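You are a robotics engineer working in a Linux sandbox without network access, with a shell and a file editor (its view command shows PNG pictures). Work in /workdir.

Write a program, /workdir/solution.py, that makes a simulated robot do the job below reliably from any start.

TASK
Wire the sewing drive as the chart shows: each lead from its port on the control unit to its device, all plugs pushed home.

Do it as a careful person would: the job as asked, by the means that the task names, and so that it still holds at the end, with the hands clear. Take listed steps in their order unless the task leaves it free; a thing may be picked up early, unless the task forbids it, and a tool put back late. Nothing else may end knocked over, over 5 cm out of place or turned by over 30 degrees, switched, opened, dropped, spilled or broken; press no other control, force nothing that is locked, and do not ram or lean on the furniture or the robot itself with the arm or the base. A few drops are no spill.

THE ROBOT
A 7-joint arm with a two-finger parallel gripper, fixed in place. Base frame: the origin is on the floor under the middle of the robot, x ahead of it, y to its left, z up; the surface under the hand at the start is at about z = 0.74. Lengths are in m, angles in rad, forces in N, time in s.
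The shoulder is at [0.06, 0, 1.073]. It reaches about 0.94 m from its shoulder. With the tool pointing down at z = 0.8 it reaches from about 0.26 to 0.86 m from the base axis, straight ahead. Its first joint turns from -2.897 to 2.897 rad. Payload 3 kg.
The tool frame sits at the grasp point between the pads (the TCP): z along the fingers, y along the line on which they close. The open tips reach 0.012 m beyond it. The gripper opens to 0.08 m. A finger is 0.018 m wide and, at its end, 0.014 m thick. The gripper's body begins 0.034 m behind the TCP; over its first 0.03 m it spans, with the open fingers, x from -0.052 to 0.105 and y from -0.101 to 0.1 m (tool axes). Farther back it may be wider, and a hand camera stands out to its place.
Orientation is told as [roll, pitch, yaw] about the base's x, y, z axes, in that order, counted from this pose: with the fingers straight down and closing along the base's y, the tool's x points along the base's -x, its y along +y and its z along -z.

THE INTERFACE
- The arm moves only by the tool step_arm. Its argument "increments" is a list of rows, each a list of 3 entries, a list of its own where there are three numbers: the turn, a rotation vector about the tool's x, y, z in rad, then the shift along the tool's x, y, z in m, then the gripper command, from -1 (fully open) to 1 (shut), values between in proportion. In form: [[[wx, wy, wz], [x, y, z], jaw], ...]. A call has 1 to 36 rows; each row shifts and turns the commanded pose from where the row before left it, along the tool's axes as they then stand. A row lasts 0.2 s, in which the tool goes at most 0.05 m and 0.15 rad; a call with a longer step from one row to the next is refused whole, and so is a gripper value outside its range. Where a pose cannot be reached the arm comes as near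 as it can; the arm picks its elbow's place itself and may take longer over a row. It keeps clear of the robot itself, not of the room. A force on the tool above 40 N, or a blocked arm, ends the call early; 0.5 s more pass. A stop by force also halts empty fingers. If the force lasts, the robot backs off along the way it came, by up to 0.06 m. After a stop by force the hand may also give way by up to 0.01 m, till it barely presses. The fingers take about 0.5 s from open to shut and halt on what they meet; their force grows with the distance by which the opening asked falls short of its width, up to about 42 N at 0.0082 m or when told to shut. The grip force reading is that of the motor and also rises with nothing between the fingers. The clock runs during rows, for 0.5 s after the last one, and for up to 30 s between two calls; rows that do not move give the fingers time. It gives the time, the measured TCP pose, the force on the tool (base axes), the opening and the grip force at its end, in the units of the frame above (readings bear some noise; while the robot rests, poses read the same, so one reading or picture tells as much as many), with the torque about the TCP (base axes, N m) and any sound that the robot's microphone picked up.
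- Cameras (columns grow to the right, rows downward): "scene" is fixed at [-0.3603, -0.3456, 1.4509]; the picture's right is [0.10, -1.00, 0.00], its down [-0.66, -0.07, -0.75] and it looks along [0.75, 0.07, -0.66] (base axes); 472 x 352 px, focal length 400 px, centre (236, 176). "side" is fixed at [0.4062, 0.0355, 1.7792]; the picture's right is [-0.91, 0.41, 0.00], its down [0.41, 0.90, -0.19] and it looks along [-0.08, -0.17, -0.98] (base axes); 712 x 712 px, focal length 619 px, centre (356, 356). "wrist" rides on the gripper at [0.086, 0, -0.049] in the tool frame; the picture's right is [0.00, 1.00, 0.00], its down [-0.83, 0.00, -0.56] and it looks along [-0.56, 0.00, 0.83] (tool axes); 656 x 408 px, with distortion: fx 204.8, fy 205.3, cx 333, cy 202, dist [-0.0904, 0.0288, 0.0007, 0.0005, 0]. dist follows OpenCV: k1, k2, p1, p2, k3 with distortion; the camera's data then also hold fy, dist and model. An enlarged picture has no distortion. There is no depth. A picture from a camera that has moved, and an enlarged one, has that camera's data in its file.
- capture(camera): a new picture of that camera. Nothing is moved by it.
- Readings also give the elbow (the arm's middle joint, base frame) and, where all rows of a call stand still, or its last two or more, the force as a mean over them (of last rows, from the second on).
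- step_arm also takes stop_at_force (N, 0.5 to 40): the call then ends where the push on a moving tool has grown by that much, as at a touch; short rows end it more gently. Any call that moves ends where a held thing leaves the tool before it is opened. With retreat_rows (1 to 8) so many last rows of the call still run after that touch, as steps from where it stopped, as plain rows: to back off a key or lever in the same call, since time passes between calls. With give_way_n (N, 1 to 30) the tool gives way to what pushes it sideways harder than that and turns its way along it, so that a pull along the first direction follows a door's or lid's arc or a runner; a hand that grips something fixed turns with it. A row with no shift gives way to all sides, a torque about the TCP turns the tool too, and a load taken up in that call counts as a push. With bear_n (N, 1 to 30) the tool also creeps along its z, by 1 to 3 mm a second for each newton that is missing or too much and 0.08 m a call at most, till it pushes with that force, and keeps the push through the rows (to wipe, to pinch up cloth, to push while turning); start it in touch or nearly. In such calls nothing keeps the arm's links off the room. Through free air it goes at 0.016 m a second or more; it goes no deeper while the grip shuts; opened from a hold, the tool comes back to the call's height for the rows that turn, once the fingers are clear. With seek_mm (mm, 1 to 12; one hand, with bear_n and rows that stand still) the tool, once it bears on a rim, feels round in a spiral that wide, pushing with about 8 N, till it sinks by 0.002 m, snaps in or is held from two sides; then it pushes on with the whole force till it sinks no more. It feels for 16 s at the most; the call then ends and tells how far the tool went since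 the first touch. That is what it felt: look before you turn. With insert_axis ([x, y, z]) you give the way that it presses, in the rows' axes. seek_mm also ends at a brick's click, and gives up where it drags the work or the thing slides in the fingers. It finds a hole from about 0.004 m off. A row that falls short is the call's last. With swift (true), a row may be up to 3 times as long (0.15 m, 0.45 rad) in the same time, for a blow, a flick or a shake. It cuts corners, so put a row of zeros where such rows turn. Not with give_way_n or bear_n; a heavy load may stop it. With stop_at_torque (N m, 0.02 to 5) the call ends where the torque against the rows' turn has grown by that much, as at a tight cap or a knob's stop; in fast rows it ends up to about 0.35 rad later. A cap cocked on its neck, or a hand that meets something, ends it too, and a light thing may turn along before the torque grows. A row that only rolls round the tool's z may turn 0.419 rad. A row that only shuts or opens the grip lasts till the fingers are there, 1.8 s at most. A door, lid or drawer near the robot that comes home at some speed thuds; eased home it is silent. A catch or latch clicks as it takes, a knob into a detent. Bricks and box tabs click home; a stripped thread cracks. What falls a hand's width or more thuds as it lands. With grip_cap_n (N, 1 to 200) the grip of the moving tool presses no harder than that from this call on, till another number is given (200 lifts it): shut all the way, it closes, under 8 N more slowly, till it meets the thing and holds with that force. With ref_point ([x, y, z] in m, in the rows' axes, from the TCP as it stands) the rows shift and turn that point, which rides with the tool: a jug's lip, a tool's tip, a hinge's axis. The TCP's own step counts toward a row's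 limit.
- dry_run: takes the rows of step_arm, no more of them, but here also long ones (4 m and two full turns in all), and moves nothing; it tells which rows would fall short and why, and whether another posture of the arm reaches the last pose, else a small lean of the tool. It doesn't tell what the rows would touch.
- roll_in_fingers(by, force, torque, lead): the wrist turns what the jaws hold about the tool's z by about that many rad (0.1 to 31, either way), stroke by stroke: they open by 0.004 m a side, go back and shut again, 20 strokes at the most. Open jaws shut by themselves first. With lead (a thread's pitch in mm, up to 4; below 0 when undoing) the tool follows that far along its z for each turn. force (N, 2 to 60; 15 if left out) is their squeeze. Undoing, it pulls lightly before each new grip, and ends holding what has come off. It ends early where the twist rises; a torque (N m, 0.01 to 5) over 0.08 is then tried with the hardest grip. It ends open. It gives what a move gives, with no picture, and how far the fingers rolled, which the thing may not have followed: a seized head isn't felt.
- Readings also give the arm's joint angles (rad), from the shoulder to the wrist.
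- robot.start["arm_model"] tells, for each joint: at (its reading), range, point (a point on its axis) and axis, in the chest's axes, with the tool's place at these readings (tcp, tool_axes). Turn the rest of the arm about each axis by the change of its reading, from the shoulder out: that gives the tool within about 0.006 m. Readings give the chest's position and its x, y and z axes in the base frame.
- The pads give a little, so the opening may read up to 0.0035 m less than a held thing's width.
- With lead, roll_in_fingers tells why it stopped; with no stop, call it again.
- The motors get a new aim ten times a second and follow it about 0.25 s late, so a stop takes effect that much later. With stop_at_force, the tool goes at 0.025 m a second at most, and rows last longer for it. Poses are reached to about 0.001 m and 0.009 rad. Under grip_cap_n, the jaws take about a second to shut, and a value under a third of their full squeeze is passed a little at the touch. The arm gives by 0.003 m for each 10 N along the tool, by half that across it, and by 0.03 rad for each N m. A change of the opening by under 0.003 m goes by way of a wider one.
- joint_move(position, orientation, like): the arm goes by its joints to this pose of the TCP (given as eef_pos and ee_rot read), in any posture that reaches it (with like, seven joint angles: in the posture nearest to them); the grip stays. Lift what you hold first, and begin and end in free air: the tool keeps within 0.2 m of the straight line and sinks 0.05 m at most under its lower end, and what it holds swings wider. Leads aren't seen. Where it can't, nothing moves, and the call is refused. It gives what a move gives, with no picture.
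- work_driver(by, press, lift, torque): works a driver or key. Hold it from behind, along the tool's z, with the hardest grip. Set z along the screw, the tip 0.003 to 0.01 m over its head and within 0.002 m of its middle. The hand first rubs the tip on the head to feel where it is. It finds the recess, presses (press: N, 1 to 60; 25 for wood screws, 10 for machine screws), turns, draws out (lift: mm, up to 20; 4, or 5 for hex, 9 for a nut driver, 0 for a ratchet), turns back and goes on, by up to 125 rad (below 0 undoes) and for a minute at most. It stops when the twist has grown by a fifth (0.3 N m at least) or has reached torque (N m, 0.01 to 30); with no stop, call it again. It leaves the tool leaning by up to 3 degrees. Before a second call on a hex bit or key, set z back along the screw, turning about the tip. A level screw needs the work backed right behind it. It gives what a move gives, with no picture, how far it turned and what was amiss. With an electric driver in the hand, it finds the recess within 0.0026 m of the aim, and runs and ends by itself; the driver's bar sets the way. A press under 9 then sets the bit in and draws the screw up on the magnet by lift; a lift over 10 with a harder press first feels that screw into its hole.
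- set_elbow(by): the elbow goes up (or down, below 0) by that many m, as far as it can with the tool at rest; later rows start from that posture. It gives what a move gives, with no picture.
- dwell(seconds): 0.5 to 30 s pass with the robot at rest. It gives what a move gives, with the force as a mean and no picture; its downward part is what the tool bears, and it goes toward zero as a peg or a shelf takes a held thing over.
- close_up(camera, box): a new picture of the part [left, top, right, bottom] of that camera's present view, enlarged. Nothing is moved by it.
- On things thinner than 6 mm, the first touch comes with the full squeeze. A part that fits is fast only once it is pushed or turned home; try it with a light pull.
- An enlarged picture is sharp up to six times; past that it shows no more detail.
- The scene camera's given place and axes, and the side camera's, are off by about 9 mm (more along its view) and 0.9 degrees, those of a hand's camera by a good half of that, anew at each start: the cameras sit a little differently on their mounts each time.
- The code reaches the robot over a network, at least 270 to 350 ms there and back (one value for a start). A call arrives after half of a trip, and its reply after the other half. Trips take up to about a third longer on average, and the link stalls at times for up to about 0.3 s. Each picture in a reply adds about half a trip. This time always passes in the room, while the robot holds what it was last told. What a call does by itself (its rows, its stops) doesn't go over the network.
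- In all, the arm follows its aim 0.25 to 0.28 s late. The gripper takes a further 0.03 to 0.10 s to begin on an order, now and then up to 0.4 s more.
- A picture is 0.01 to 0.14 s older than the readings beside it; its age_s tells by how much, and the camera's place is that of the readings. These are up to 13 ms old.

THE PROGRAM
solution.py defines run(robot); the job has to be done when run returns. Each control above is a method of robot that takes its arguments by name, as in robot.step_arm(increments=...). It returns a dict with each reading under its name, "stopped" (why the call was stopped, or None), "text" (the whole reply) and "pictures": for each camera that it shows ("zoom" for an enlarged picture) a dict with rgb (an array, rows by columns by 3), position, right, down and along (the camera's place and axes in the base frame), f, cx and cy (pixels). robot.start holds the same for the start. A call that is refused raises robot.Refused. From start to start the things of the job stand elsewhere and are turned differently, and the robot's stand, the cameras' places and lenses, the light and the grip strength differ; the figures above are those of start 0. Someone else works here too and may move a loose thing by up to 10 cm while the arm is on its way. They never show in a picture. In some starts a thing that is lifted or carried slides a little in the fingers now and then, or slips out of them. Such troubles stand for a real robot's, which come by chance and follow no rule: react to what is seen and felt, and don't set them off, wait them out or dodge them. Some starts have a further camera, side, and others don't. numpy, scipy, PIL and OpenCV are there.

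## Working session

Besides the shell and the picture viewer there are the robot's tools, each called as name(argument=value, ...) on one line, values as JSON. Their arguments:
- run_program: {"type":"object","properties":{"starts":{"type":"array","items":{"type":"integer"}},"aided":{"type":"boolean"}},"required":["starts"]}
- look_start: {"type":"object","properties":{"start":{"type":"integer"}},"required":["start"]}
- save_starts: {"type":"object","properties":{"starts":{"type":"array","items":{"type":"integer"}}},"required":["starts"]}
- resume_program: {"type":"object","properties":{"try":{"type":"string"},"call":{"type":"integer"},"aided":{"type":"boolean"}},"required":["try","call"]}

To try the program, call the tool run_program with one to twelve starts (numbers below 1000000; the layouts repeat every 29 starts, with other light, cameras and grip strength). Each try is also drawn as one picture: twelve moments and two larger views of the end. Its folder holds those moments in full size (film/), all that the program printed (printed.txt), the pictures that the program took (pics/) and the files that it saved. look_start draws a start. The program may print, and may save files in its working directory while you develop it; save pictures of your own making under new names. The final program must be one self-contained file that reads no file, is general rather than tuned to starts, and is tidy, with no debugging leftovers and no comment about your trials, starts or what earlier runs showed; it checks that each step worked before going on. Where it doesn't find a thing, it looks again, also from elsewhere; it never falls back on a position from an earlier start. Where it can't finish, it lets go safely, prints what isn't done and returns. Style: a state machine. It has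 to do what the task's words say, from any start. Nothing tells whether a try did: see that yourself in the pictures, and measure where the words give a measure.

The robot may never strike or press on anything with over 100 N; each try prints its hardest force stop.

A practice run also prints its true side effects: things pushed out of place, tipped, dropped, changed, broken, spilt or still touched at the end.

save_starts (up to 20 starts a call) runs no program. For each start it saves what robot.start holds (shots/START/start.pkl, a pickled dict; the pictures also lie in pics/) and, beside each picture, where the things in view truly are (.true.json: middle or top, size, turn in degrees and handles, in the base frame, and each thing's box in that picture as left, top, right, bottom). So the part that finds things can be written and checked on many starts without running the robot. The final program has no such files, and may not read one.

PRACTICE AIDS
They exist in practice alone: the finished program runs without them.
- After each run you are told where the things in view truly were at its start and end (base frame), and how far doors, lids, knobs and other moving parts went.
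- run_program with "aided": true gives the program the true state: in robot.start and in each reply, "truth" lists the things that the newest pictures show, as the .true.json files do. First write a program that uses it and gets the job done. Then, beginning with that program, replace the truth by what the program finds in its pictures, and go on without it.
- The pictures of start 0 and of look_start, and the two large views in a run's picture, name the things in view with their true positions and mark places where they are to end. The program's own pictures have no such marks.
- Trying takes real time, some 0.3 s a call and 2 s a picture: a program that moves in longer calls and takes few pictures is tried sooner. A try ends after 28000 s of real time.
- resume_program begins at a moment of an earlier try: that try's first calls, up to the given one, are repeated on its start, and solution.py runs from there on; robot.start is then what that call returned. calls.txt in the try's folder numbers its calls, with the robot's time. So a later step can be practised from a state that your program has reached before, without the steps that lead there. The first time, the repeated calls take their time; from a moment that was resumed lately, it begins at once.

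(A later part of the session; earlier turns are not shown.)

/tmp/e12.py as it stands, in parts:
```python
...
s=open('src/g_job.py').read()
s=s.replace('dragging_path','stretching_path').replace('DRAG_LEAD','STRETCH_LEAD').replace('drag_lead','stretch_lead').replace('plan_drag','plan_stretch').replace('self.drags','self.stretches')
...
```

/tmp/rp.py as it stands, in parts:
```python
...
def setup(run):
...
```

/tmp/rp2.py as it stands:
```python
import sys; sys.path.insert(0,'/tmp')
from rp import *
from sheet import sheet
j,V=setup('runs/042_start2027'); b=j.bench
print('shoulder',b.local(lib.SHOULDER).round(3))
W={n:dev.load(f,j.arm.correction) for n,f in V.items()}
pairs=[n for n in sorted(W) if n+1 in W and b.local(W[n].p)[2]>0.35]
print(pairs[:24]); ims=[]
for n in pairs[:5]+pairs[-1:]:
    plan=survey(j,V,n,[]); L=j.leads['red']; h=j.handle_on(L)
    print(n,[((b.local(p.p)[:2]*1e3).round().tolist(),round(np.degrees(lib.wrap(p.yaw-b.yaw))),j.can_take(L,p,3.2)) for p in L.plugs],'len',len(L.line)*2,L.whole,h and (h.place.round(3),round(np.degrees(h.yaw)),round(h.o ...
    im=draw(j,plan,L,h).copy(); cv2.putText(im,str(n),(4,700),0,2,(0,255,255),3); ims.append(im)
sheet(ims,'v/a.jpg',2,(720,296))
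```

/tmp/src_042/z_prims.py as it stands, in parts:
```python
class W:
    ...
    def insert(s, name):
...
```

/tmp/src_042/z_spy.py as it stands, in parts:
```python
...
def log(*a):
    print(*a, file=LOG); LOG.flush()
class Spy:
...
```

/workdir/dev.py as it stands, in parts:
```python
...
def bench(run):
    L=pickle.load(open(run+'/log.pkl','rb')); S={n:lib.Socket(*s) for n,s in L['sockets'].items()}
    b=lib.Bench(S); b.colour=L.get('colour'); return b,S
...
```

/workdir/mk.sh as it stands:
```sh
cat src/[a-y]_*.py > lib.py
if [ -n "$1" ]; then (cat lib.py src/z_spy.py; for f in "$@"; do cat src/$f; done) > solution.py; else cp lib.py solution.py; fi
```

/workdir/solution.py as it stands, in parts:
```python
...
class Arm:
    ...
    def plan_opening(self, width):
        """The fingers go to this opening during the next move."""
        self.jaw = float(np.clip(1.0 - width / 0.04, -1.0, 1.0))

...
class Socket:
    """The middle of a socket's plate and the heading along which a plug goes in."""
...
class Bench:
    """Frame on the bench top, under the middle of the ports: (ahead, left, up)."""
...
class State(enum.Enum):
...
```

```bash
cd /workdir && cat src/z_dev5.py; cat src/z_spy.py; cat src/f_plans.py
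```

```text
import traceback
_fit=fit_plug; _plan=plan_carries
JOB=None
def fit_plug(view,bench,guess,spread,reach,usable=None):
    p,met=_fit(view,bench,guess,spread,reach,usable)
    if not isinstance(view,Overhead):
        log('    fit',guess.colour,'met %.2f'%met,'at',(bench.local(p.p)*1e3).round(1),'d',((p.p-guess.p)@guess.axes*1e3).round(1),'rot',turn_vector(bench.axes.T@p.axes).round(3))
        T=[t for t in (JOB.robot.truth or []) if t['name']==guess.colour+' plug']
        if T:
            t=min(T,key=lambda t:norm(np.array(t['centre'])-p.p)); log('      truth',(bench.local(np.array(t['centre']))*1e3).round(1),t['tilt'])
    return p,met
_hang=hangs_on_hand
def hangs_on_hand(*a):
    r=_hang(*a)
    if r: log('HANGS')
    return r
def plan_carries(leads,ready,movable,taken,care):
    r=_plan(leads,ready,movable,taken,care)
    log('    plan ready',[l.colour for l in ready],'stuck',[l.colour for l in leads if not movable[l]],r and [(l.colour,s) for l,s in r]); return r
class Dev(Job):
    def step(s,state):
        log('STATE',state.name,s.robot.n)
        try: r=getattr(s,state.name.lower())()
        except (Trouble,s.robot.Refused) as e:
            log('TROUBLE',state.name,e); (state is State.CHOOSE and s.troubles>5) or print('T',s.robot.n,state.name,e); s.troubles+=1; r=State.RECOVER
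        b=s.bench
        if r is State.CHOOSE:
            pickle.dump(dict(cal=s.arm.correction, colour=b.colour, sockets={n:(k.p,k.yaw) for n,k in s.sockets.items()}), open('log.pkl','wb'))
            for c,L in s.leads.items():
                if s.open_sockets(c): log('    lead',c,[(*(b.local(p.p)[:2]*1e3).round().astype(int).tolist(),round(np.degrees(wrap(p.yaw-b.yaw)))) for p in L.plugs],'bend',len(L.line) and (L.line[np.argmin(np.abs(L.offsets))]*1e3).round().tolist(),'len',len(L.line)*2,{k:v for k,v in L.hidden.items() if k!=c})
        if r is State.PINCH_CABLE: log('    carry',s.lead.colour,b.local(s.path[-1][0]).round(3),'handle',s.handle.place.round(3),round(np.degrees(s.handle.yaw)),'s',round(s.handle.offset,3))
        if r is State.GRASP_PLUG: log('    take',s.plug.colour,s.target,(b.local(s.plug.p)*1e3).round())
        if r in (State.PUSH_HOME,): log('    gap',round(s.gap()*1e3,1))
        return r
def run(robot):
    global JOB
    JOB=Dev(Spy(robot)); log('shoulder?')
    try: JOB.run()
    except Exception: log(traceback.format_exc()); raise
    log('END',len(JOB.seated),'troubles',JOB.troubles,'calls',JOB.robot.n); print('END',len(JOB.seated),JOB.troubles,JOB.robot.n)

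import pickle, time
LOG = open('log.txt', 'w')
def log(*a):
    print(*a, file=LOG); LOG.flush()
class Spy:
    def __init__(s, robot):
        s._r = robot; s.start = robot.start
        if 'wrist' not in s.start.get('pictures',{}):
            r=robot.dwell(seconds=0.5); s.start=dict(r); s.start['pictures']=robot.capture(camera='wrist')['pictures']
        pass; s.Refused = robot.Refused; s.n = 0; s.truth=None
    def __getattr__(s, name):
        fn = getattr(s._r, name)
        def call(**kw):
            try: r = fn(**kw)
            except s.Refused as e:
                log('   REFUSED', name, e); raise
            s.n += 1
            if 'truth' in r and r.get('pictures'): s.truth = r['truth']
            if 'eef_pos' in r:
                extra = [l for l in r['text'].split('\n') if l.split(':')[0] not in ('time','eef_pos','ee_rot','force','ft_torque','width','grasp_force','joint angles','elbow',"joints allow a turn about the tool's z of",'chest position','chest axes')]
                log('   #%d %s t=%s p=%s q=%s F=%s w=%s %s' % (s.n, name, r['time'], r['eef_pos'], np.round(r['joint angles'],2).tolist(), r['force'], r['width'], extra or ''))
            elif 'pictures' in r:
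                for c, p in r['pictures'].items():
                    pickle.dump((s.n, c, {k: v for k, v in p.items() if k != 'rgb'}, cv2.imencode('.png', np.asarray(p['rgb'])[..., ::-1])[1], r.get('truth')), PICS); PICS.flush()
                log('   #%d %s %s' % (s.n, name, kw.get('camera')))
            return r
        return call
PICS = open('pics.pkl', 'wb')


# ---------------------------------------------------------------- choosing grips and places

# Room that the hand keeps out of, on the bench: front, right end, left end, top.
KEEP_OUT = np.array([[0.0, -0.31, 0.31, 0.072],     # the control unit and the devices
                     [0.03, 0.13, 0.22, 0.095],     # the motor
                     [0.036, -0.23, -0.15, 0.145],  # the lamp's neck
                     [-0.16, -1.0, -0.36, 0.03],    # the work beside the drive
                     [0.0, -1.0, -0.36, 0.062],
                     [-1.0, 0.49, 1.0, 1.0]])       # beyond the bench's left end
BENCH_FRONT = -0.25

# Points on the fingers, the gripper's body and the camera, in the tool frame.
HAND = np.array([(x, y, z) for xs, half, z in (((-0.009, 0.009), 0.03, 0.012), ((-0.02, 0.02), 0.1, -0.034),
                                               ((-0.032, 0.032), 0.104, -0.06), ((-0.054,), 0.02, -0.059),
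                                               ((0.096, 0.118), 0.015, -0.042))
                 for x in xs for y in np.linspace(-half, half, 9)])

PINCH_HEIGHT = 0.0134
GRIP_HEIGHT = 0.017
GRIP_PITCH = 0.1

# Leads are laid side by side, their bends on one line, in the order of their devices.
BEND_LINE = -0.215
LAID_HALF_WIDTH = 0.06
BEND_RADIUS = 0.055
SLOTS = dict(zip(sorted(CHART, key=lambda colour: ROW.index(CHART[colour][1])), (0.265, 0.08, -0.105, -0.26)))
SPOTS = tuple(SLOTS.values()) + (0.4, 0.33, 0.17, 0.0, -0.05, -0.18)

# The way down to the bend line, which keeps the cable taut once the plugs touch the bench:
# distance ahead of the line, height, and the share of the lead that still hangs.
LAYING = ((0.18, 0.26, 1), (0.175, 0.2, 1), (0.12, 0.172, 0.85), (0.07, 0.14, 0.55),
          (0.027, 0.085, 0.2), (0.01, 0.05, 0.1), (0.0, 0.025, 0))

Handle = collections.namedtuple("Handle", "place yaw offset")
Grip = collections.namedtuple("Grip", "p axes opening")
Crowd = collections.namedtuple("Crowd", "cables plugs")


def hand_is_clear(bench, p, axes, margin=0.003):
    ahead, left, up = bench.local(p + HAND @ axes.T).T[..., None]
    front, right_end, left_end, top = (KEEP_OUT + margin * np.array([-1, -1, 1, 1])).T
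    return not np.any((ahead > front) & (left > right_end) & (left < left_end) & (up < top))


def crowding(places, middle, yaw, half_size):
    """How many of the places lie in a rectangle."""
    return int(np.all(np.abs((places - middle) @ attitude(yaw)[:2, :2]) < half_size, axis=1).sum())


def overhang(handle):
    """How far a handle lies beyond the bench's front edge, and whether the open fingers do so too."""
    beyond = max(0.0, BENCH_FRONT - handle.place[0])
    return beyond, beyond > 0.004 + np.abs(heading(handle.yaw)[:2]) @ [0.009, 0.023]


def choose_handle(bench, lead, crowd, missed, wanted):
    """Where to pinch a lead's cable: near the wanted offset, in reach, with room for the fingers. May be None."""
    choices, others = [], np.vstack(crowd)
    for k, sense in itertools.product(range(4, len(lead.line) - 4), (1,) if lead.anchor else (1, -1)):
        place, off_wanted = lead.line[k], abs(lead.offsets[k] - wanted)
        handle = Handle(place, bearing(sense * (lead.line[k + 4] - lead.line[k - 4])), sense * lead.offsets[k])
        pose = bench.world(*place, PINCH_HEIGHT), tool_axes(bench.yaw + handle.yaw)
        if (off_wanted < 0.12 and np.all(norm(lead.ends - place) > 0.04)
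                and in_reach(*pose) and hand_is_clear(bench, *pose)):
            beyond, fingers_free = overhang(handle)
            cost = (off_wanted + 0.04 * (sense < 0 and lead.whole) + beyond
                    + 0.05 * (beyond > 0.012 and not fingers_free)
                    + 0.02 * (lean_and_fold(pose[0])[1] < TIGHTEST_FOLD + 0.003)
                    + 0.02 * np.sqrt(crowding(others, place, handle.yaw, [0.012, 0.025]))
                    + 0.1 * (crowding(others, place, handle.yaw, [0.02, 0.011]) > 0)
                    + 0.08 * sum(norm(place - other) < 0.025 for other in missed))
            choices.append((cost, handle))
    return min(choices, key=lambda choice: choice[0])[1] if choices else None


def choose_grip(bench, plug, crowd):
    """How to take a lying plug with the hand clear of all else, or None. The jaws straighten a skewed plug."""
    for skew in (0.0, 0.15, -0.15, 0.3, -0.3, 0.45, -0.45, 0.6, -0.6):
        p = plug.world([-0.002 - 0.005 * abs(skew), 0, 0]) * [1, 1, 0] + (bench.z + GRIP_HEIGHT) * UP
        grip = Grip(p, tool_axes(plug.yaw + skew, GRIP_PITCH), 0.026 + 0.027 * abs(skew))
        middle, yaw = bench.local(p)[:2], plug.yaw + skew - bench.yaw
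        if (crowding(crowd.cables, middle, yaw, [0.01, grip.opening / 2 + 0.003]) < 5
                and not crowding(crowd.plugs, middle, yaw, [0.012, grip.opening / 2 + 0.017])
                and in_reach(p, grip.axes) and hand_is_clear(bench, p, grip.axes)):
            return grip
    return None


def lifting_path(bench, lead, handle):
    """Tool poses that raise a pinched lead till it hangs over its plugs, without dragging them."""
    towards = np.minimum(lead.ends.mean(0), [-0.04, max(SPOTS)]) - handle.place
    stretch = 1 + abs(handle.offset) / 0.22
    return [eased(bench.world(*(handle.place + share * towards), height * stretch), tool_axes(bench.yaw + handle.yaw))
            for share, height in ((0.1, 0.07), (0.3, 0.14), (0.6, 0.19), (0.8, 0.26))]


def laying_path(bench, spot, offset):
    """Tool poses that set a hanging lead's plugs down and draw the cable back, so that they lie flat."""
    arc = np.clip(offset / BEND_RADIUS, -np.pi / 2, np.pi / 2)
    rest = np.array([BEND_LINE + BEND_RADIUS * (1 - np.cos(arc) - abs(arc)) + abs(offset),
                     spot + BEND_RADIUS * np.sin(arc)])
    twist = -np.clip(9.3 * offset, -0.9, 0.9)
    ahead, height, hang = np.transpose(LAYING)
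    places = rest + np.c_[ahead + 0.4 * hang * abs(offset), -0.7 * hang * offset] @ attitude(-twist)[:2, :2]
    places[:, 1] -= max(0.0, places[:, 1].max() - max(SPOTS))
    points = bench.world(np.minimum(places[:, 0], -0.035), places[:, 1], height + hang * abs(offset))
    poses = [eased(p, tool_axes(bench.yaw + np.pi / 2 + twist)) for p in points]
    return [pose for pose in poses if in_reach(*pose)]


def spreading_path(bench, lead, handle, swing):
    """Tool poses that lay a half connected lead straight back from its socket, then round by the angle swing.

    If the cable next to the free plug is too near the robot, the lead is first dragged to the other side."""
    step = 0.002
    lengths = np.arange(0, CABLE_LENGTH / 2 + handle.offset, step)
    if handle.offset < 0.1 and lead.line[-1, 0] < -0.15:
        yaws = np.pi - 1.6 * np.sign(swing) * np.sin(np.pi * lengths / lengths[-1])
    else:
        yaws = np.pi + swing * np.clip((lengths - 0.13) / 0.12, 0, 1)
    rear = bench.local(lead.anchor.world([-PLUG_HALF[0], 0, 0]))
    ahead, left = rear[:2] + 0.95 * step * np.array([np.cos(yaws).sum(), np.sin(yaws).sum()])
    poses = [turned_towards(bench.world(ahead, np.clip(left, -0.32, 0.37), height),
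                            tool_axes(bench.yaw + handle.yaw), bench.yaw + yaws[-1])
             for height in (0.07, 0.045, 0.025)]
    return [pose for pose in poses if in_reach(*pose) and hand_is_clear(bench, *pose)]


def stretching_path(bench, grip, side, yaw):
    """Tool poses that lift a lead by one plug, turning it to yaw, and lay it straight along the bench; or None."""
    ahead, left, _ = bench.local(grip.p)
    goal = np.clip(left + side * CABLE_LENGTH, -0.2, 0.33)
    poses = [eased(bench.world(ahead, left, 0.1), tool_axes(bearing(-grip.axes[:, 0])))]
    for short, height in ((0.31, 0.39), (0.3, 0.33), (0.19, 0.28), (0.09, 0.19), (0.02, 0.07), (0.0, 0.025)):
        poses.append(turned_towards(bench.world(-0.14, goal - side * short, height), poses[-1][1], yaw))
    return poses if all(in_reach(*pose) and hand_is_clear(bench, *pose) for pose in poses) else None


def plan_carries(leads, ready, handles, taken, care):
    """The cheapest series of (lead, spot) that leaves each lead ready in its slot.

    A carry costs more, by the weight care, if the lead lies under another or is laid over one or
    over a taken span."""
    spans = [(lead.places[:, 1].min(), lead.places[:, 1].max()) for lead in leads]
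    unmoved = np.inf

    def left_to_do(layout):
        return sum(spot != SLOTS[lead.colour] and not (spot == unmoved and lead in ready)
                   for lead, spot in zip(leads, layout))

    def span(k, spot):
        return spans[k] if spot == unmoved else (spot - LAID_HALF_WIDTH, spot + LAID_HALF_WIDTH)

    def overlap(first, second):
        return min(first[1], second[1]) - max(first[0], second[0])

    def possible(layout, k, goal):
        """Only a lead that is pinched in the middle can be laid right at the bench's left end."""
        handle = handles[leads[k]]
        return handle and (goal < max(SPOTS) or layout[k] != unmoved or abs(handle.offset) < 0.015)

    def price(layout, k, goal):
        others = {leads[j]: span(j, spot) for j, spot in enumerate(layout) if j != k}
        covers = sum(layout[k] == unmoved and leads[k].lies_under(lead) and overlap(spans[k], other) > -0.015
                     for lead, other in others.items())
        overlaps = sum(max(0.0, overlap(span(k, goal), other)) for other in [*others.values(), *taken])
        return 1 + care * (4 * covers + 60 * overlaps)

    queue, seen = [(0, 0.0, (unmoved,) * len(leads), ())], set()
    while queue:
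        _, cost, layout, carries = heapq.heappop(queue)
        if not left_to_do(layout):
            return [(leads[k], spot) for k, spot in carries]
        if layout not in seen:
            seen.add(layout)
            for k, goal in itertools.product(range(len(leads)), SPOTS):
                after = layout[:k] + (goal,) + layout[k + 1:]
                if possible(layout, k, goal) and after not in seen:
                    total = cost + price(layout, k, goal)
                    heapq.heappush(queue, (total + left_to_do(after), total, after, carries + ((k, goal),)))
    return []
```

```bash
cd /workdir && cat > /tmp/mkres.py <<'E'
import sys; sys.path.insert(0,'/tmp')
from rp import *
j,V=setup('runs/042_start2027')
S={n:(s.p.tolist(),s.yaw) for n,s in j.sockets.items()}
open('src/z_res2.py','w').write('''
CAL=%r
SOCK=%r
COL=%r
class R(Dev):
    def find_ports(j):
        j.arm.correction=np.array(CAL); j.sockets={n:Socket(np.array(p),y) for n,(p,y) in SOCK.items()}
        j.bench=Bench(j.sockets); j.bench.colour=np.array(COL)
        j.arm.plan_opening(0.08)
        return State.SURVEY
def run(robot):
    global JOB
    JOB=R(Spy(robot))
    try: JOB.run()
    except Exception: log(traceback.format_exc()); raise
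    log('END',len(JOB.seated),'troubles',JOB.troubles,'calls',JOB.robot.n); print('END',len(JOB.seated),JOB.troubles)
'''%(j.arm.correction.tolist(),S,np.array(j.bench.colour).tolist()))
E
python3 /tmp/mkres.py && sh mk.sh z_dev5.py z_res2.py && python3 -c "import ast;ast.parse(open('solution.py').read())" && python3 /tmp/rp2.py
```

```text
shoulder [-0.497 -0.042  0.333]
[24, 51, 75, 99, 125, 149, 173, 203, 227, 254, 276, 305, 311, 318, 324, 330, 336, 343, 349, 355, 362, 368, 374, 380]
24 [([-118.0, -236.0], 20, True), ([-72.0, -358.0], 20, False)] len 282 True (array([-0.221, -0.344]), 106, np.float64(0.0))
51 [([-118.0, -236.0], 20, True), ([-72.0, -357.0], 20, False)] len 280 True (array([-0.221, -0.343]), 106, np.float64(-0.0))
75 [([-118.0, -236.0], 20, True), ([-72.0, -358.0], 20, False)] len 282 True (array([-0.222, -0.342]), 105, np.float64(0.001))
99 [([-118.0, -236.0], 20, True), ([-72.0, -358.0], 20, False)] len 280 True (array([-0.221, -0.343]), 106, np.float64(-0.0))
125 [([-73.0, 438.0], -20, False), ([-149.0, 445.0], 100, False)] len 244 False (array([-0.165,  0.359]), -150, np.float64(-0.08))
430 [([-73.0, 438.0], -19, False), ([-148.0, 445.0], 99, False)] len 244 False (array([-0.165,  0.358]), -152, np.float64(-0.08))
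```

resume_program(try="042_start2027", call=118)

```text
start 2027: the program ran to its end; ended at 664 s after 246 calls; force stops 0; side effects: none; picture: runs/044_start2027/film.png
truly, at the start (base frame, m): green lead middle [0.313, 0.22, 0.743]; green plug middle [0.352, 0.326, 0.748], turned -55.0 degrees; green plug middle [0.426, 0.219, 0.748], turned -55.0 degrees; yellow lead middle [0.109, 0.35, 0.744]; yellow plug middle [0.115, 0.461, 0.748], turned -38.0 degrees; yellow plug middle [0.217, 0.38, 0.748], turned -39.0 degrees; red lead middle [0.485, 0.021, 0.743]; red plug middle [0.464, 0.132, 0.748], turned -24.0 degrees; red plug middle [0.583, 0.078, 0.748], turned -24.0 degrees; blue lead middle [0.198, 0.31, 0.743]; blue plug middle [0.201, 0.421, 0.748], turned -39.0 degrees; blue plug middle [0.306, 0.342, 0.748], turned -36.0 degrees
truly, at the end (base frame, m): green lead middle [0.195, 0.436, 0.767]; green plug middle [0.177, 0.566, 0.776], turned -45.0 degrees; green plug middle [0.325, 0.418, 0.776], turned -45.0 degrees; yellow lead middle [0.36, 0.263, 0.764]; yellow plug middle [0.355, 0.386, 0.776], turned -45.0 degrees; yellow plug middle [0.483, 0.257, 0.776], turned -45.0 degrees; red lead middle [0.26, 0.368, 0.763]; red plug middle [0.248, 0.495, 0.776], turned -45.0 degrees; red plug middle [0.387, 0.356, 0.776], turned -45.0 degrees; blue lead middle [0.431, 0.197, 0.766]; blue plug middle [0.417, 0.324, 0.776], turned -45.0 degrees; blue plug middle [0.558, 0.183, 0.776], turned -45.0 degrees; pink footbed middle [0.622, 0.021, 0.762], turned -45.0 degrees; heel strap middle [0.732, 0.109, 0.771], turned -45.0 degrees; cork midsole middle [0.686, -0.043, 0.766], turned -45.0 degrees; sole board middle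 [0.686, -0.042, 0.75], turned -45.0 degrees
END 8 0
```

```bash
cd /workdir && sh mk.sh && cmp solution.py v/clean_043.py && echo clean; grep -E "carry|plan ready|take|TROUBLE|HANGS|lead red" runs/044_start2027/log.txt | cut -c1-200 | head -40
```

```text
clean
    lead red [(-73, 438, -19), (-149, 445, 100)] bend [-218.0, 402.0] len 242 {}
    plan ready ['green', 'blue', 'yellow'] stuck [] [('red', 0.08)]
    carry red [-0.166  0.025  0.025] handle [-0.165  0.358] -152 s -0.08
    lead red [(-58, 173, 7), (-76, 3, -5)] bend [-193.0, 96.0] len 288 {}
    plan ready ['red', 'green', 'blue', 'yellow'] stuck [] []
    take red motor [-58. 173.   8.]
    lead red [(-75, 6, -13)] bend [-157.0, 133.0] len 306 {}
    take red C [-75.   6.   8.]
    plan ready ['green', 'blue', 'yellow'] stuck [] []
    take yellow lamp [ -76. -151.    8.]
    take yellow B [-78. -55.   8.]
    plan ready ['green', 'blue'] stuck [] []
    take blue lift [ -74. -302.    8.]
    take blue D [ -72. -206.    8.]
    plan ready ['green'] stuck [] []
    take green treadle [-81. 268.   8.]
    take green A [-70. 214.   8.]
```

View /workdir/runs/044_start2027/film.png

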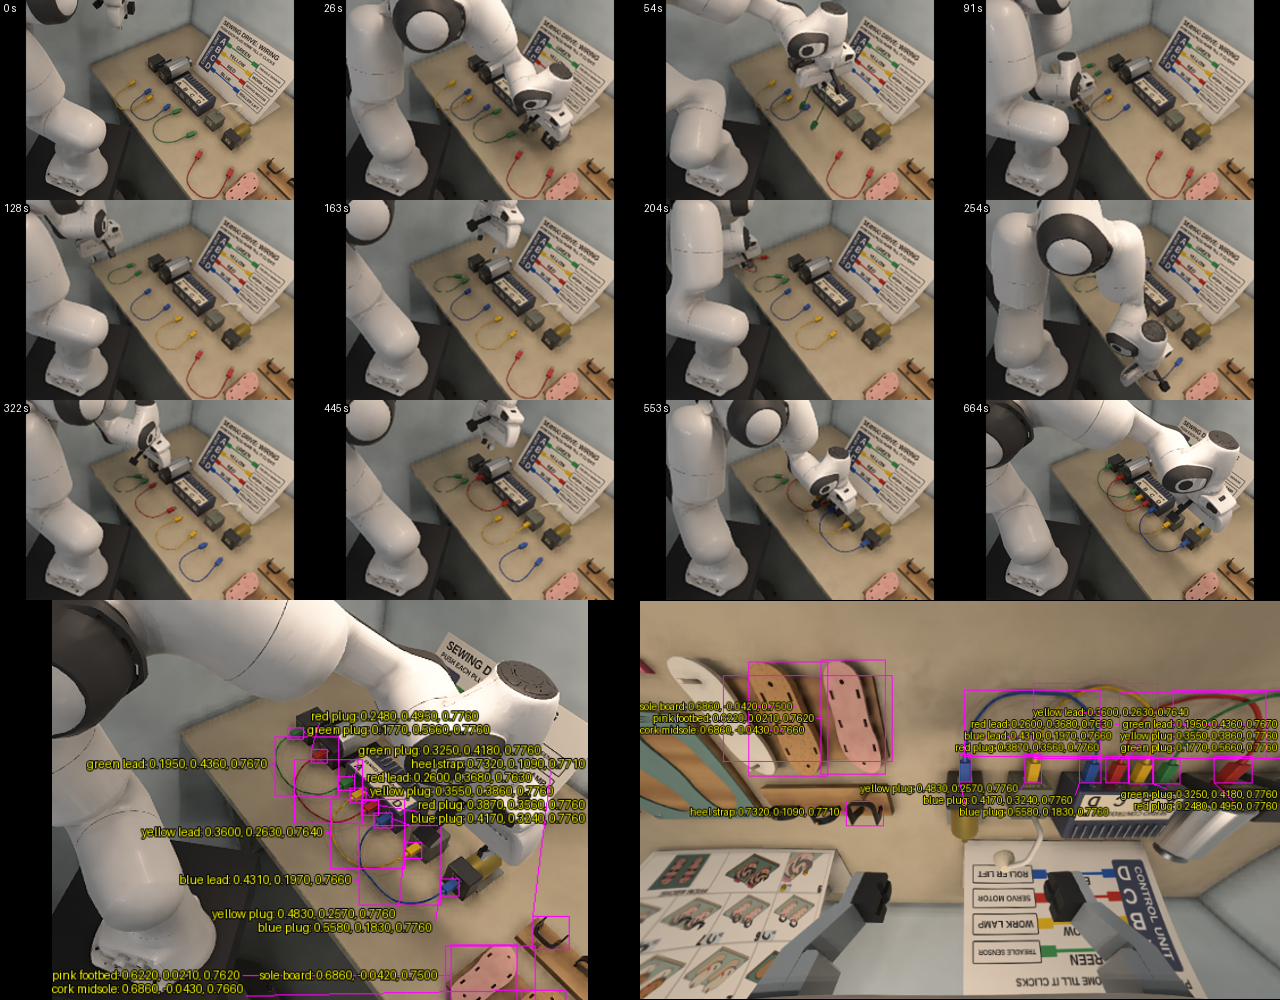

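run_program(starts=[2031,2032,2033,2034,2035,2036,2037,2038,2039,2040,2041,2042])

```text
start 2031: the program ran to its end; ended at 624 s after 343 calls; force stops 0; side effects: none; picture: runs/045_start2031/film.png
truly, at the start (base frame, m): green lead middle [0.317, 0.207, 0.743]; green plug middle [0.318, 0.32, 0.748], turned -37.0 degrees; green plug middle [0.428, 0.239, 0.748], turned -40.0 degrees; yellow lead middle [0.252, 0.343, 0.743]; yellow plug middle [0.217, 0.445, 0.748], turned -19.0 degrees; yellow plug middle [0.344, 0.413, 0.748], turned -21.0 degrees; red lead middle [0.48, 0.067, 0.743]; red plug middle [0.554, 0.152, 0.748], turned -77.0 degrees; red plug middle [0.585, 0.026, 0.748], turned -76.0 degrees; blue lead middle [0.267, 0.343, 0.744]; blue plug middle [0.296, 0.455, 0.748], turned -48.0 degrees; blue plug middle [0.374, 0.349, 0.748], turned -47.0 degrees; pink footbed middle [0.693, 0.021, 0.762], turned -45.0 degrees
truly, at the end (base frame, m): green lead middle [0.266, 0.436, 0.766]; green plug middle [0.248, 0.566, 0.776], turned -45.0 degrees; green plug middle [0.395, 0.418, 0.776], turned -45.0 degrees; yellow lead middle [0.431, 0.263, 0.764]; yellow plug middle [0.425, 0.386, 0.776], turned -45.0 degrees; yellow plug middle [0.554, 0.257, 0.776], turned -45.0 degrees; red lead middle [0.33, 0.368, 0.762]; red plug middle [0.318, 0.495, 0.776], turned -45.0 degrees; red plug middle [0.458, 0.356, 0.776], turned -45.0 degrees; blue lead middle [0.501, 0.198, 0.766]; blue plug middle [0.488, 0.324, 0.776], turned -45.0 degrees; blue plug middle [0.628, 0.183, 0.776], turned -45.0 degrees; pink footbed middle [0.693, 0.021, 0.762], turned -45.0 degrees; heel strap middle [0.802, 0.109, 0.771], turned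 -45.0 degrees; cork midsole middle [0.757, -0.043, 0.766], turned -45.0 degrees; sole board middle [0.757, -0.042, 0.75], turned -45.0 degrees

start 2032: the program ran to its end; ended at 706 s after 397 calls; force stops 0; side effects: none; picture: runs/045_start2032/film.png
truly, at the start (base frame, m): green lead middle [0.388, 0.219, 0.744]; green plug middle [0.334, 0.319, 0.748], turned -6.0 degrees; green plug middle [0.463, 0.304, 0.748], turned -6.0 degrees; yellow lead middle [0.126, 0.463, 0.743]; yellow plug middle [0.104, 0.573, 0.748], turned -24.0 degrees; yellow plug middle [0.223, 0.519, 0.748], turned -24.0 degrees; red lead middle [0.391, 0.133, 0.745]; red plug middle [0.411, 0.246, 0.748], turned -44.0 degrees; red plug middle [0.5, 0.153, 0.748], turned -43.0 degrees; blue lead middle [0.319, 0.29, 0.743]; blue plug middle [0.294, 0.399, 0.748], turned -23.0 degrees; blue plug middle [0.414, 0.348, 0.748], turned -23.0 degrees; pink footbed middle [0.657, 0.057, 0.762], turned -45.0 degrees
truly, at the end (base frame, m): green lead middle [0.23, 0.471, 0.767]; green plug middle [0.213, 0.601, 0.776], turned -45.0 degrees; green plug middle [0.36, 0.454, 0.776], turned -45.0 degrees; yellow lead middle [0.395, 0.298, 0.765]; yellow plug middle [0.39, 0.421, 0.777], turned -45.0 degrees; yellow plug middle [0.519, 0.293, 0.776], turned -45.0 degrees; red lead middle [0.295, 0.403, 0.764]; red plug middle [0.283, 0.531, 0.776], turned -44.0 degrees; red plug middle [0.422, 0.391, 0.776], turned -45.0 degrees; blue lead middle [0.465, 0.232, 0.767]; blue plug middle [0.452, 0.359, 0.777], turned -45.0 degrees; blue plug middle [0.593, 0.218, 0.777], turned -46.0 degrees; pink footbed middle [0.657, 0.057, 0.762], turned -45.0 degrees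; heel strap middle [0.767, 0.145, 0.771], turned -45.0 degrees; cork midsole middle [0.721, -0.007, 0.766], turned -45.0 degrees; sole board middle [0.721, -0.007, 0.75], turned -45.0 degrees

start 2033: the program ran to its end; ended at 712 s after 383 calls; force stops 0; side effects: none; picture: runs/045_start2033/film.png
truly, at the start (base frame, m): green lead middle [0.294, 0.179, 0.745]; green plug middle [0.273, 0.291, 0.748], turned -24.0 degrees; green plug middle [0.392, 0.237, 0.748], turned -25.0 degrees; yellow lead middle [0.235, 0.286, 0.744]; yellow plug middle [0.186, 0.383, 0.748], turned -12.0 degrees; yellow plug middle [0.316, 0.366, 0.748], turned -11.0 degrees; red lead middle [0.442, 0.052, 0.743]; red plug middle [0.525, 0.128, 0.748], turned -82.0 degrees; red plug middle [0.543, 0.0, 0.748], turned -82.0 degrees; blue lead middle [0.242, 0.236, 0.743]; blue plug middle [0.231, 0.347, 0.748], turned -31.0 degrees; blue plug middle [0.344, 0.281, 0.748], turned -29.0 degrees; pink footbed middle [0.657, -0.014, 0.762], turned -45.0 degrees
truly, at the end (base frame, m): green lead middle [0.231, 0.402, 0.763]; green plug middle [0.213, 0.531, 0.776], turned -45.0 degrees; green plug middle [0.36, 0.383, 0.776], turned -45.0 degrees; yellow lead middle [0.396, 0.229, 0.76]; yellow plug middle [0.39, 0.35, 0.776], turned -45.0 degrees; yellow plug middle [0.519, 0.222, 0.776], turned -45.0 degrees; red lead middle [0.296, 0.333, 0.759]; red plug middle [0.283, 0.46, 0.776], turned -44.0 degrees; red plug middle [0.422, 0.321, 0.776], turned -45.0 degrees; blue lead middle [0.468, 0.162, 0.761]; blue plug middle [0.452, 0.288, 0.776], turned -45.0 degrees; blue plug middle [0.593, 0.148, 0.776], turned -45.0 degrees; pink footbed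 middle [0.657, -0.014, 0.762], turned -45.0 degrees; heel strap middle [0.767, 0.074, 0.771], turned -45.0 degrees; cork midsole middle [0.721, -0.078, 0.766], turned -45.0 degrees; sole board middle [0.721, -0.078, 0.75], turned -45.0 degrees

start 2034: the program ran to its end; ended at 717 s after 393 calls; force stops 0; side effects: none; picture: runs/045_start2034/film.png
truly, at the start (base frame, m): green lead middle [0.221, 0.25, 0.743]; green plug middle [0.294, 0.329, 0.748], turned -80.0 degrees; green plug middle [0.329, 0.213, 0.748], turned -76.0 degrees; yellow lead middle [0.096, 0.372, 0.745]; yellow plug middle [0.092, 0.482, 0.748], turned -33.0 degrees; yellow plug middle [0.202, 0.413, 0.748], turned -35.0 degrees; red lead middle [0.418, 0.052, 0.743]; red plug middle [0.373, 0.155, 0.748], turned -12.0 degrees; red plug middle [0.501, 0.129, 0.748], turned -12.0 degrees; blue lead middle [0.148, 0.346, 0.744]; blue plug middle [0.168, 0.462, 0.748], turned -38.0 degrees; blue plug middle [0.24, 0.372, 0.748], turned -31.0 degrees
truly, at the end (base frame, m): green lead middle [0.16, 0.472, 0.765]; green plug middle [0.142, 0.601, 0.776], turned -45.0 degrees; green plug middle [0.289, 0.454, 0.776], turned -45.0 degrees; yellow lead middle [0.325, 0.299, 0.764]; yellow plug middle [0.319, 0.421, 0.776], turned -45.0 degrees; yellow plug middle [0.448, 0.293, 0.776], turned -45.0 degrees; red lead middle [0.225, 0.403, 0.762]; red plug middle [0.212, 0.53, 0.776], turned -44.0 degrees; red plug middle [0.351, 0.392, 0.776], turned -45.0 degrees; blue lead middle [0.395, 0.232, 0.766]; blue plug middle [0.382, 0.359, 0.776], turned -45.0 degrees; blue plug middle [0.522, 0.218, 0.776], turned -45.0 degrees; pink footbed middle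 [0.587, 0.057, 0.762], turned -45.0 degrees; heel strap middle [0.696, 0.145, 0.771], turned -45.0 degrees; cork midsole middle [0.651, -0.007, 0.766], turned -45.0 degrees; sole board middle [0.651, -0.007, 0.75], turned -45.0 degrees

start 2035: the program ran to its end; ended at 695 s after 366 calls; force stops 0; side effects: none; picture: runs/045_start2035/film.png
truly, at the start (base frame, m): green lead middle [0.413, 0.16, 0.744]; green plug middle [0.379, 0.267, 0.748], turned -17.0 degrees; green plug middle [0.505, 0.229, 0.748], turned -20.0 degrees; yellow lead middle [0.097, 0.492, 0.743]; yellow plug middle [0.162, 0.583, 0.748], turned -71.0 degrees; yellow plug middle [0.204, 0.46, 0.748], turned -71.0 degrees; red lead middle [0.501, 0.131, 0.743]; red plug middle [0.577, 0.216, 0.748], turned -78.0 degrees; red plug middle [0.605, 0.089, 0.748], turned -75.0 degrees; blue lead middle [0.301, 0.209, 0.744]; blue plug middle [0.32, 0.321, 0.748], turned -44.0 degrees; blue plug middle [0.416, 0.219, 0.748], turned -51.0 degrees
truly, at the end (base frame, m): green lead middle [0.265, 0.436, 0.766]; green plug middle [0.248, 0.566, 0.776], turned -45.0 degrees; green plug middle [0.395, 0.418, 0.776], turned -45.0 degrees; yellow lead middle [0.431, 0.263, 0.764]; yellow plug middle [0.425, 0.386, 0.776], turned -45.0 degrees; yellow plug middle [0.554, 0.257, 0.776], turned -45.0 degrees; red lead middle [0.33, 0.368, 0.763]; red plug middle [0.318, 0.495, 0.776], turned -45.0 degrees; red plug middle [0.458, 0.356, 0.776], turned -45.0 degrees; blue lead middle [0.503, 0.196, 0.766]; blue plug middle [0.488, 0.324, 0.776], turned -45.0 degrees; blue plug middle [0.628, 0.183, 0.776], turned -45.0 degrees; pink footbed middle [0.693,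 0.021, 0.762], turned -45.0 degrees; heel strap middle [0.802, 0.109, 0.771], turned -45.0 degrees; cork midsole middle [0.757, -0.043, 0.766], turned -45.0 degrees; sole board middle [0.757, -0.042, 0.75], turned -45.0 degrees

start 2036: the program ran to its end; ended at 668 s after 367 calls; force stops 0; side effects: none; picture: runs/045_start2036/film.png
truly, at the start (base frame, m): green lead middle [0.368, 0.192, 0.743]; green plug middle [0.358, 0.305, 0.748], turned -30.0 degrees; green plug middle [0.47, 0.239, 0.748], turned -30.0 degrees; yellow lead middle [0.076, 0.556, 0.743]; yellow plug middle [0.115, 0.661, 0.748], turned -56.0 degrees; yellow plug middle [0.188, 0.553, 0.748], turned -56.0 degrees; red lead middle [0.471, 0.057, 0.743]; red plug middle [0.476, 0.17, 0.748], turned -37.0 degrees; red plug middle [0.579, 0.091, 0.748], turned -37.0 degrees; blue lead middle [0.193, 0.383, 0.743]; blue plug middle [0.268, 0.466, 0.748], turned -78.0 degrees; blue plug middle [0.295, 0.339, 0.748], turned -78.0 degrees
truly, at the end (base frame, m): green lead middle [0.23, 0.472, 0.766]; green plug middle [0.212, 0.601, 0.776], turned -45.0 degrees; green plug middle [0.36, 0.453, 0.776], turned -45.0 degrees; yellow lead middle [0.395, 0.299, 0.764]; yellow plug middle [0.39, 0.421, 0.776], turned -45.0 degrees; yellow plug middle [0.519, 0.293, 0.776], turned -45.0 degrees; red lead middle [0.295, 0.403, 0.763]; red plug middle [0.283, 0.531, 0.776], turned -45.0 degrees; red plug middle [0.423, 0.391, 0.776], turned -45.0 degrees; blue lead middle [0.466, 0.232, 0.767]; blue plug middle [0.452, 0.359, 0.777], turned -45.0 degrees; blue plug middle [0.593, 0.218, 0.777], turned -45.0 degrees; pink footbed middle [0.657, 0.057, 0.762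], turned -45.0 degrees; heel strap middle [0.767, 0.145, 0.771], turned -45.0 degrees; cork midsole middle [0.721, -0.007, 0.766], turned -45.0 degrees; sole board middle [0.721, -0.007, 0.75], turned -45.0 degrees

start 2037: the program ran to its end; ended at 765 s after 406 calls; force stops 0; side effects: none; picture: runs/045_start2037/film.png
truly, at the start (base frame, m): green lead middle [0.307, 0.193, 0.743]; green plug middle [0.348, 0.298, 0.748], turned -56.0 degrees; green plug middle [0.42, 0.19, 0.748], turned -56.0 degrees; yellow lead middle [0.073, 0.372, 0.743]; yellow plug middle [0.035, 0.477, 0.748], turned -16.0 degrees; yellow plug middle [0.16, 0.442, 0.748], turned -16.0 degrees; red lead middle [0.45, 0.021, 0.743]; red plug middle [0.431, 0.132, 0.748], turned -25.0 degrees; red plug middle [0.549, 0.076, 0.748], turned -25.0 degrees; blue lead middle [0.202, 0.301, 0.743]; blue plug middle [0.213, 0.412, 0.748], turned -42.0 degrees; blue plug middle [0.31, 0.326, 0.748], turned -42.0 degrees; wiring chart middle [0.553, 0.626, 0.873], turned -41.0 degrees
truly, at the end (base frame, m): green lead middle [0.197, 0.437, 0.762]; green plug middle [0.177, 0.566, 0.776], turned -45.0 degrees; green plug middle [0.325, 0.418, 0.776], turned -45.0 degrees; yellow lead middle [0.36, 0.263, 0.764]; yellow plug middle [0.355, 0.386, 0.776], turned -45.0 degrees; yellow plug middle [0.483, 0.257, 0.776], turned -45.0 degrees; red lead middle [0.26, 0.368, 0.759]; red plug middle [0.248, 0.495, 0.776], turned -44.0 degrees; red plug middle [0.387, 0.356, 0.776], turned -46.0 degrees; blue lead middle [0.431, 0.196, 0.766]; blue plug middle [0.417, 0.323, 0.776], turned -44.0 degrees; blue plug middle [0.558, 0.183, 0.776], turned -45.0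 degrees; pink footbed middle [0.622, 0.021, 0.762], turned -45.0 degrees; heel strap middle [0.732, 0.109, 0.771], turned -45.0 degrees; cork midsole middle [0.686, -0.043, 0.766], turned -45.0 degrees; sole board middle [0.686, -0.042, 0.75], turned -45.0 degrees

start 2038: the program ran to its end; ended at 836 s after 459 calls; force stops 0; side effects: none; picture: runs/045_start2038/film.png
truly, at the start (base frame, m): green lead middle [0.203, -0.249, 0.745]; green plug middle [0.302, -0.252, 0.748], turned -137.0 degrees; green plug middle [0.247, -0.362, 0.748], turned -129.0 degrees; yellow lead middle [0.394, -0.014, 0.743]; yellow plug middle [0.495, -0.062, 0.748], turned -151.0 degrees; yellow plug middle [0.381, -0.125, 0.748], turned -151.0 degrees; red lead middle [0.018, -0.482, 0.743]; red plug middle [0.131, -0.493, 0.748], turned -130.0 degrees; red plug middle [0.047, -0.592, 0.748], turned -130.0 degrees; blue lead middle [0.214, -0.256, 0.743]; blue plug middle [0.294, -0.333, 0.748], turned -169.0 degrees; blue plug middle [0.163, -0.358, 0.748], turned -173.0 degrees
truly, at the end (base frame, m): green lead middle [0.365, -0.196, 0.772]; green plug middle [0.347, -0.325, 0.776], turned 45.0 degrees; green plug middle [0.495, -0.177, 0.776], turned 45.0 degrees; yellow lead middle [0.193, -0.36, 0.763]; yellow plug middle [0.315, -0.355, 0.776], turned -135.0 degrees; yellow plug middle [0.186, -0.483, 0.776], turned -135.0 degrees; red lead middle [0.297, -0.259, 0.762]; red plug middle [0.424, -0.248, 0.776], turned -134.0 degrees; red plug middle [0.285, -0.387, 0.776], turned -136.0 degrees; blue lead middle [0.126, -0.431, 0.765]; blue plug middle [0.253, -0.417, 0.776], turned -135.0 degrees; blue plug middle [0.112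, -0.558, 0.776], turned -135.0 degrees; pink footbed middle [-0.049, -0.622, 0.762], turned -135.0 degrees; heel strap middle [0.039, -0.732, 0.771], turned -135.0 degrees; cork midsole middle [-0.113, -0.686, 0.766], turned -135.0 degrees; sole board middle [-0.113, -0.686, 0.75], turned -135.0 degrees
CHECK_PLUG: no plug is seen in treadle

start 2039: the program ran to its end; ended at 692 s after 378 calls; force stops 0; side effects: none; picture: runs/045_start2039/film.png
truly, at the start (base frame, m): green lead middle [0.265, 0.264, 0.743]; green plug middle [0.32, 0.363, 0.748], turned -64.0 degrees; green plug middle [0.377, 0.246, 0.748], turned -64.0 degrees; yellow lead middle [0.046, 0.556, 0.743]; yellow plug middle [0.092, 0.657, 0.748], turned -60.0 degrees; yellow plug middle [0.157, 0.544, 0.748], turned -60.0 degrees; red lead middle [0.361, 0.116, 0.743]; red plug middle [0.422, 0.211, 0.748], turned -68.0 degrees; red plug middle [0.471, 0.09, 0.748], turned -68.0 degrees; blue lead middle [0.14, 0.343, 0.743]; blue plug middle [0.147, 0.454, 0.748], turned -40.0 degrees; blue plug middle [0.248, 0.372, 0.748], turned -40.0 degrees; pink footbed middle [0.587, 0.057, 0.762], turned -45.0 degrees; cork midsole middle [0.651, -0.007, 0.766], turned -45.0 degrees; sole board middle [0.651, -0.007, 0.75], turned -45.0 degrees; heel strap middle [0.696, 0.145, 0.771], turned -45.0 degrees
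truly, at the end (base frame, m): green lead middle [0.159, 0.471, 0.767]; green plug middle [0.142, 0.601, 0.776], turned -44.0 degrees; green plug middle [0.289, 0.454, 0.777], turned -45.0 degrees; yellow lead middle [0.324, 0.299, 0.765]; yellow plug middle [0.319, 0.421, 0.776], turned -45.0 degrees; yellow plug middle [0.448, 0.293, 0.776], turned -46.0 degrees; red lead middle [0.224, 0.403, 0.763]; red plug middle [0.212, 0.531, 0.776], turned -45.0 degrees; red plug middle [0.352, 0.391, 0.776], turned -45.0 degrees; blue lead middle [0.395, 0.231, 0.767]; blue plug middle [0.382, 0.359, 0.777], turned -44.0 degrees; blue plug middle [0.522, 0.218, 0.776], turned -45.0 degrees; pink footbed middle [0.587, 0.057, 0.762], turned -45.0 degrees; heel strap middle [0.696, 0.145, 0.771], turned -45.0 degrees; cork midsole middle [0.651, -0.007, 0.766], turned -45.0 degrees; sole board middle [0.651, -0.007, 0.75], turned -45.0 degrees

start 2040: the program ran to its end; ended at 760 s after 403 calls; force stops 0; side effects: none; picture: runs/045_start2040/film.png
truly, at the start (base frame, m): green lead middle [0.235, -0.248, 0.745]; green plug middle [0.345, -0.28, 0.748], turned -141.0 degrees; green plug middle [0.238, -0.362, 0.748], turned -141.0 degrees; yellow lead middle [0.382, 0.036, 0.742]; yellow plug middle [0.49, 0.011, 0.748], turned -139.0 degrees; yellow plug middle [0.392, -0.075, 0.748], turned -139.0 degrees; red lead middle [0.054, -0.325, 0.743]; red plug middle [0.158, -0.37, 0.748], turned -148.0 degrees; red plug middle [0.047, -0.438, 0.748], turned -148.0 degrees; blue lead middle [0.276, -0.224, 0.743]; blue plug middle [0.387, -0.234, 0.748], turned -132.0 degrees; blue plug middle [0.301, -0.332, 0.748], turned -131.0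 degrees; wiring chart middle [0.649, -0.451, 0.873], turned -123.0 degrees
truly, at the end (base frame, m): green lead middle [0.437, -0.125, 0.765]; green plug middle [0.566, -0.106, 0.776], turned -135.0 degrees; green plug middle [0.418, -0.254, 0.776], turned -135.0 degrees; yellow lead middle [0.263, -0.289, 0.763]; yellow plug middle [0.386, -0.284, 0.776], turned -135.0 degrees; yellow plug middle [0.257, -0.413, 0.776], turned -135.0 degrees; red lead middle [0.368, -0.19, 0.761]; red plug middle [0.495, -0.177, 0.776], turned -134.0 degrees; red plug middle [0.356, -0.317, 0.776], turned -135.0 degrees; blue lead middle [0.198, -0.359, 0.765]; blue plug middle [0.324, -0.346, 0.776], turned -135.0 degrees; blue plug middle [0.183, -0.487, 0.776], turned -135.0 degrees; pink footbed middle [0.021, -0.551, 0.762], turned -135.0 degrees; heel strap middle [0.109, -0.661, 0.771], turned -135.0 degrees; cork midsole middle [-0.043, -0.615, 0.766], turned -135.0 degrees; sole board middle [-0.043, -0.615, 0.75], turned -135.0 degrees

start 2041: the program ran to its end; ended at 694 s after 367 calls; force stops 0; side effects: none; picture: runs/045_start2041/film.png
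truly, at the start (base frame, m): green lead middle [0.2, 0.322, 0.745]; green plug middle [0.162, 0.43, 0.748], turned -15.0 degrees; green plug middle [0.288, 0.393, 0.748], turned -16.0 degrees; yellow lead middle [-0.026, 0.571, 0.743]; yellow plug middle [0.014, 0.675, 0.748], turned -57.0 degrees; yellow plug middle [0.085, 0.567, 0.748], turned -57.0 degrees; red lead middle [0.261, 0.194, 0.743]; red plug middle [0.326, 0.286, 0.748], turned -70.0 degrees; red plug middle [0.37, 0.164, 0.748], turned -70.0 degrees; blue lead middle [0.116, 0.402, 0.743]; blue plug middle [0.137, 0.511, 0.748], turned -47.0 degrees; blue plug middle [0.226, 0.416, 0.748], turned -47.0 degrees
truly, at the end (base frame, m): green lead middle [0.124, 0.507, 0.766]; green plug middle [0.106, 0.637, 0.776], turned -45.0 degrees; green plug middle [0.254, 0.489, 0.776], turned -45.0 degrees; yellow lead middle [0.289, 0.334, 0.763]; yellow plug middle [0.284, 0.457, 0.776], turned -45.0 degrees; yellow plug middle [0.413, 0.328, 0.776], turned -45.0 degrees; red lead middle [0.191, 0.439, 0.759]; red plug middle [0.177, 0.566, 0.776], turned -45.0 degrees; red plug middle [0.316, 0.427, 0.776], turned -45.0 degrees; blue lead middle [0.359, 0.267, 0.766]; blue plug middle [0.346, 0.394, 0.776], turned -45.0 degrees; blue plug middle [0.487, 0.254, 0.776], turned -46.0 degrees; pink footbed middle [0.551, 0.092, 0.762], turned -45.0 degrees; heel strap middle [0.661, 0.18, 0.771], turned -45.0 degrees; cork midsole middle [0.615, 0.028, 0.766], turned -45.0 degrees; sole board middle [0.615, 0.028, 0.75], turned -45.0 degrees

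start 2042: the program ran to its end; ended at 857 s after 475 calls; force stops 0; side effects: none; picture: runs/045_start2042/film.png
truly, at the start (base frame, m): green lead middle [0.3, 0.17, 0.743]; green plug middle [0.312, 0.283, 0.748], turned -41.0 degrees; green plug middle [0.41, 0.197, 0.748], turned -41.0 degrees; yellow lead middle [0.1, 0.455, 0.743]; yellow plug middle [0.075, 0.563, 0.748], turned -23.0 degrees; yellow plug middle [0.195, 0.514, 0.748], turned -23.0 degrees; red lead middle [0.437, 0.043, 0.743]; red plug middle [0.462, 0.153, 0.748], turned -47.0 degrees; red plug middle [0.55, 0.057, 0.748], turned -47.0 degrees; blue lead middle [0.196, 0.362, 0.743]; blue plug middle [0.232, 0.468, 0.748], turned -55.0 degrees; blue plug middle [0.307, 0.362, 0.748], turned -55.0 degrees; wiring chart middle [0.6, 0.537, 0.873], turned -64.0 degrees; pink footbed middle [0.622, 0.021, 0.762], turned -45.0 degrees; heel strap middle [0.732, 0.109, 0.771], turned -45.0 degrees
truly, at the end (base frame, m): green lead middle [0.195, 0.437, 0.763]; green plug middle [0.177, 0.566, 0.775], turned -44.0 degrees; green plug middle [0.325, 0.418, 0.776], turned -45.0 degrees; yellow lead middle [0.36, 0.263, 0.763]; yellow plug middle [0.355, 0.386, 0.776], turned -44.0 degrees; yellow plug middle [0.483, 0.257, 0.776], turned -45.0 degrees; red lead middle [0.26, 0.369, 0.76]; red plug middle [0.248, 0.495, 0.776], turned -45.0 degrees; red plug middle [0.387, 0.356, 0.776], turned -46.0 degrees; blue lead middle [0.431, 0.197, 0.766]; blue plug middle [0.417, 0.324, 0.776], turned -45.0 degrees; blue plug middle [0.558, 0.183, 0.776], turned -45.0 degrees; pink footbed middle [0.622, 0.021, 0.762], turned -45.0 degrees; heel strap middle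 [0.732, 0.109, 0.771], turned -45.0 degrees; cork midsole middle [0.686, -0.043, 0.766], turned -45.0 degrees; sole board middle [0.686, -0.042, 0.75], turned -45.0 degrees
CHECK_PLUG: no plug is seen in A
PINCH_CABLE: the green cable was missed
PINCH_CABLE: the green cable was missed
PINCH_CABLE: the green cable was missed
```

```bash
cd /workdir && cat sheet.py && sed -n 1,60p dev.py && for s in 2038 2042; do ls runs/045_start$s/pics | grep -c png; done
```

```text
import sys,glob,cv2,numpy as np
def sheet(files,out,cols=3,size=(656,412)):
    ims=[]
    for f in files:
        a=cv2.imread(f) if isinstance(f,str) else f
        s=min(size[0]/a.shape[1],size[1]/a.shape[0]); a=cv2.resize(a,None,fx=s,fy=s,interpolation=cv2.INTER_AREA if s<1 else cv2.INTER_CUBIC)
        im=np.zeros((size[1],size[0],3),np.uint8); a=a[:size[1],:size[0]]; im[:a.shape[0],:a.shape[1]]=a
        if isinstance(f,str): cv2.putText(im,f.split('/')[-1][:-4],(4,16),0,0.5,(0,255,255),1)
        ims.append(im)
    while len(ims)%cols: ims.append(0*ims[0])
    cv2.imwrite(out,np.vstack([np.hstack(ims[k:k+cols]) for k in range(0,len(ims),cols)]))
if __name__=='__main__':
    cols=int(sys.argv[1]); w=int(sys.argv[2])
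    sheet(sys.argv[3:],'v/a.jpg',cols,(w,w*412//656))
import json,glob,cv2,numpy as np,pickle
import lib
def load(f,cal=np.zeros(6)):
    d=json.load(open(f[:-4]+'.json')); d['rgb']=cv2.imread(f)[...,::-1].copy(); return lib.View(d,cal)
def zooms(run): return sorted(glob.glob(run+'/pics/*zoom.png'),key=lambda f:int(f.split('/')[-1].split('_')[0]))
def pics(run,cal=None):
    if cal is None:
        try: cal=pickle.load(open(run+'/log.pkl','rb'))['cal']
        except Exception: cal=np.zeros(6)
    out={};f=open(run+'/pics.pkl','rb')
    while True:
        try: n,c,d,png,truth=pickle.load(f)
        except Exception: break
        d['rgb']=cv2.imdecode(png,1)[...,::-1].copy(); v=lib.View(d,cal if d['rgb'].shape[1]==656 else np.zeros(6)); v.truth=truth; out[n]=v
    return out
def bench(run):
    L=pickle.load(open(run+'/log.pkl','rb')); S={n:lib.Socket(*s) for n,s in L['sockets'].items()}
    b=lib.Bench(S); b.colour=L.get('colour'); return b,S
def show(run,ns,cols=3,w=560,out='v/a.jpg'):
    from sheet import sheet
    P=pics(run);ims=[]
    for n in ns:
        im=P[n].rgb[...,::-1].copy();cv2.putText(im,str(n),(4,22),0,0.8,(0,255,255),2);ims.append(im)
    sheet(ims,out,cols,(w,w*412//656))
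def showall(run,sel,cols=5,size=(400,300)):
    from sheet import sheet
    P=pics(run);ims=[]
    for n in P:
        if sel(n,P[n]):
            im=P[n].rgb[...,::-1].copy();cv2.putText(im,str(n),(4,22),0,0.8,(0,255,255),2);ims.append(im)
    sheet(ims,'v/a.jpg',cols,size)
134
135
```

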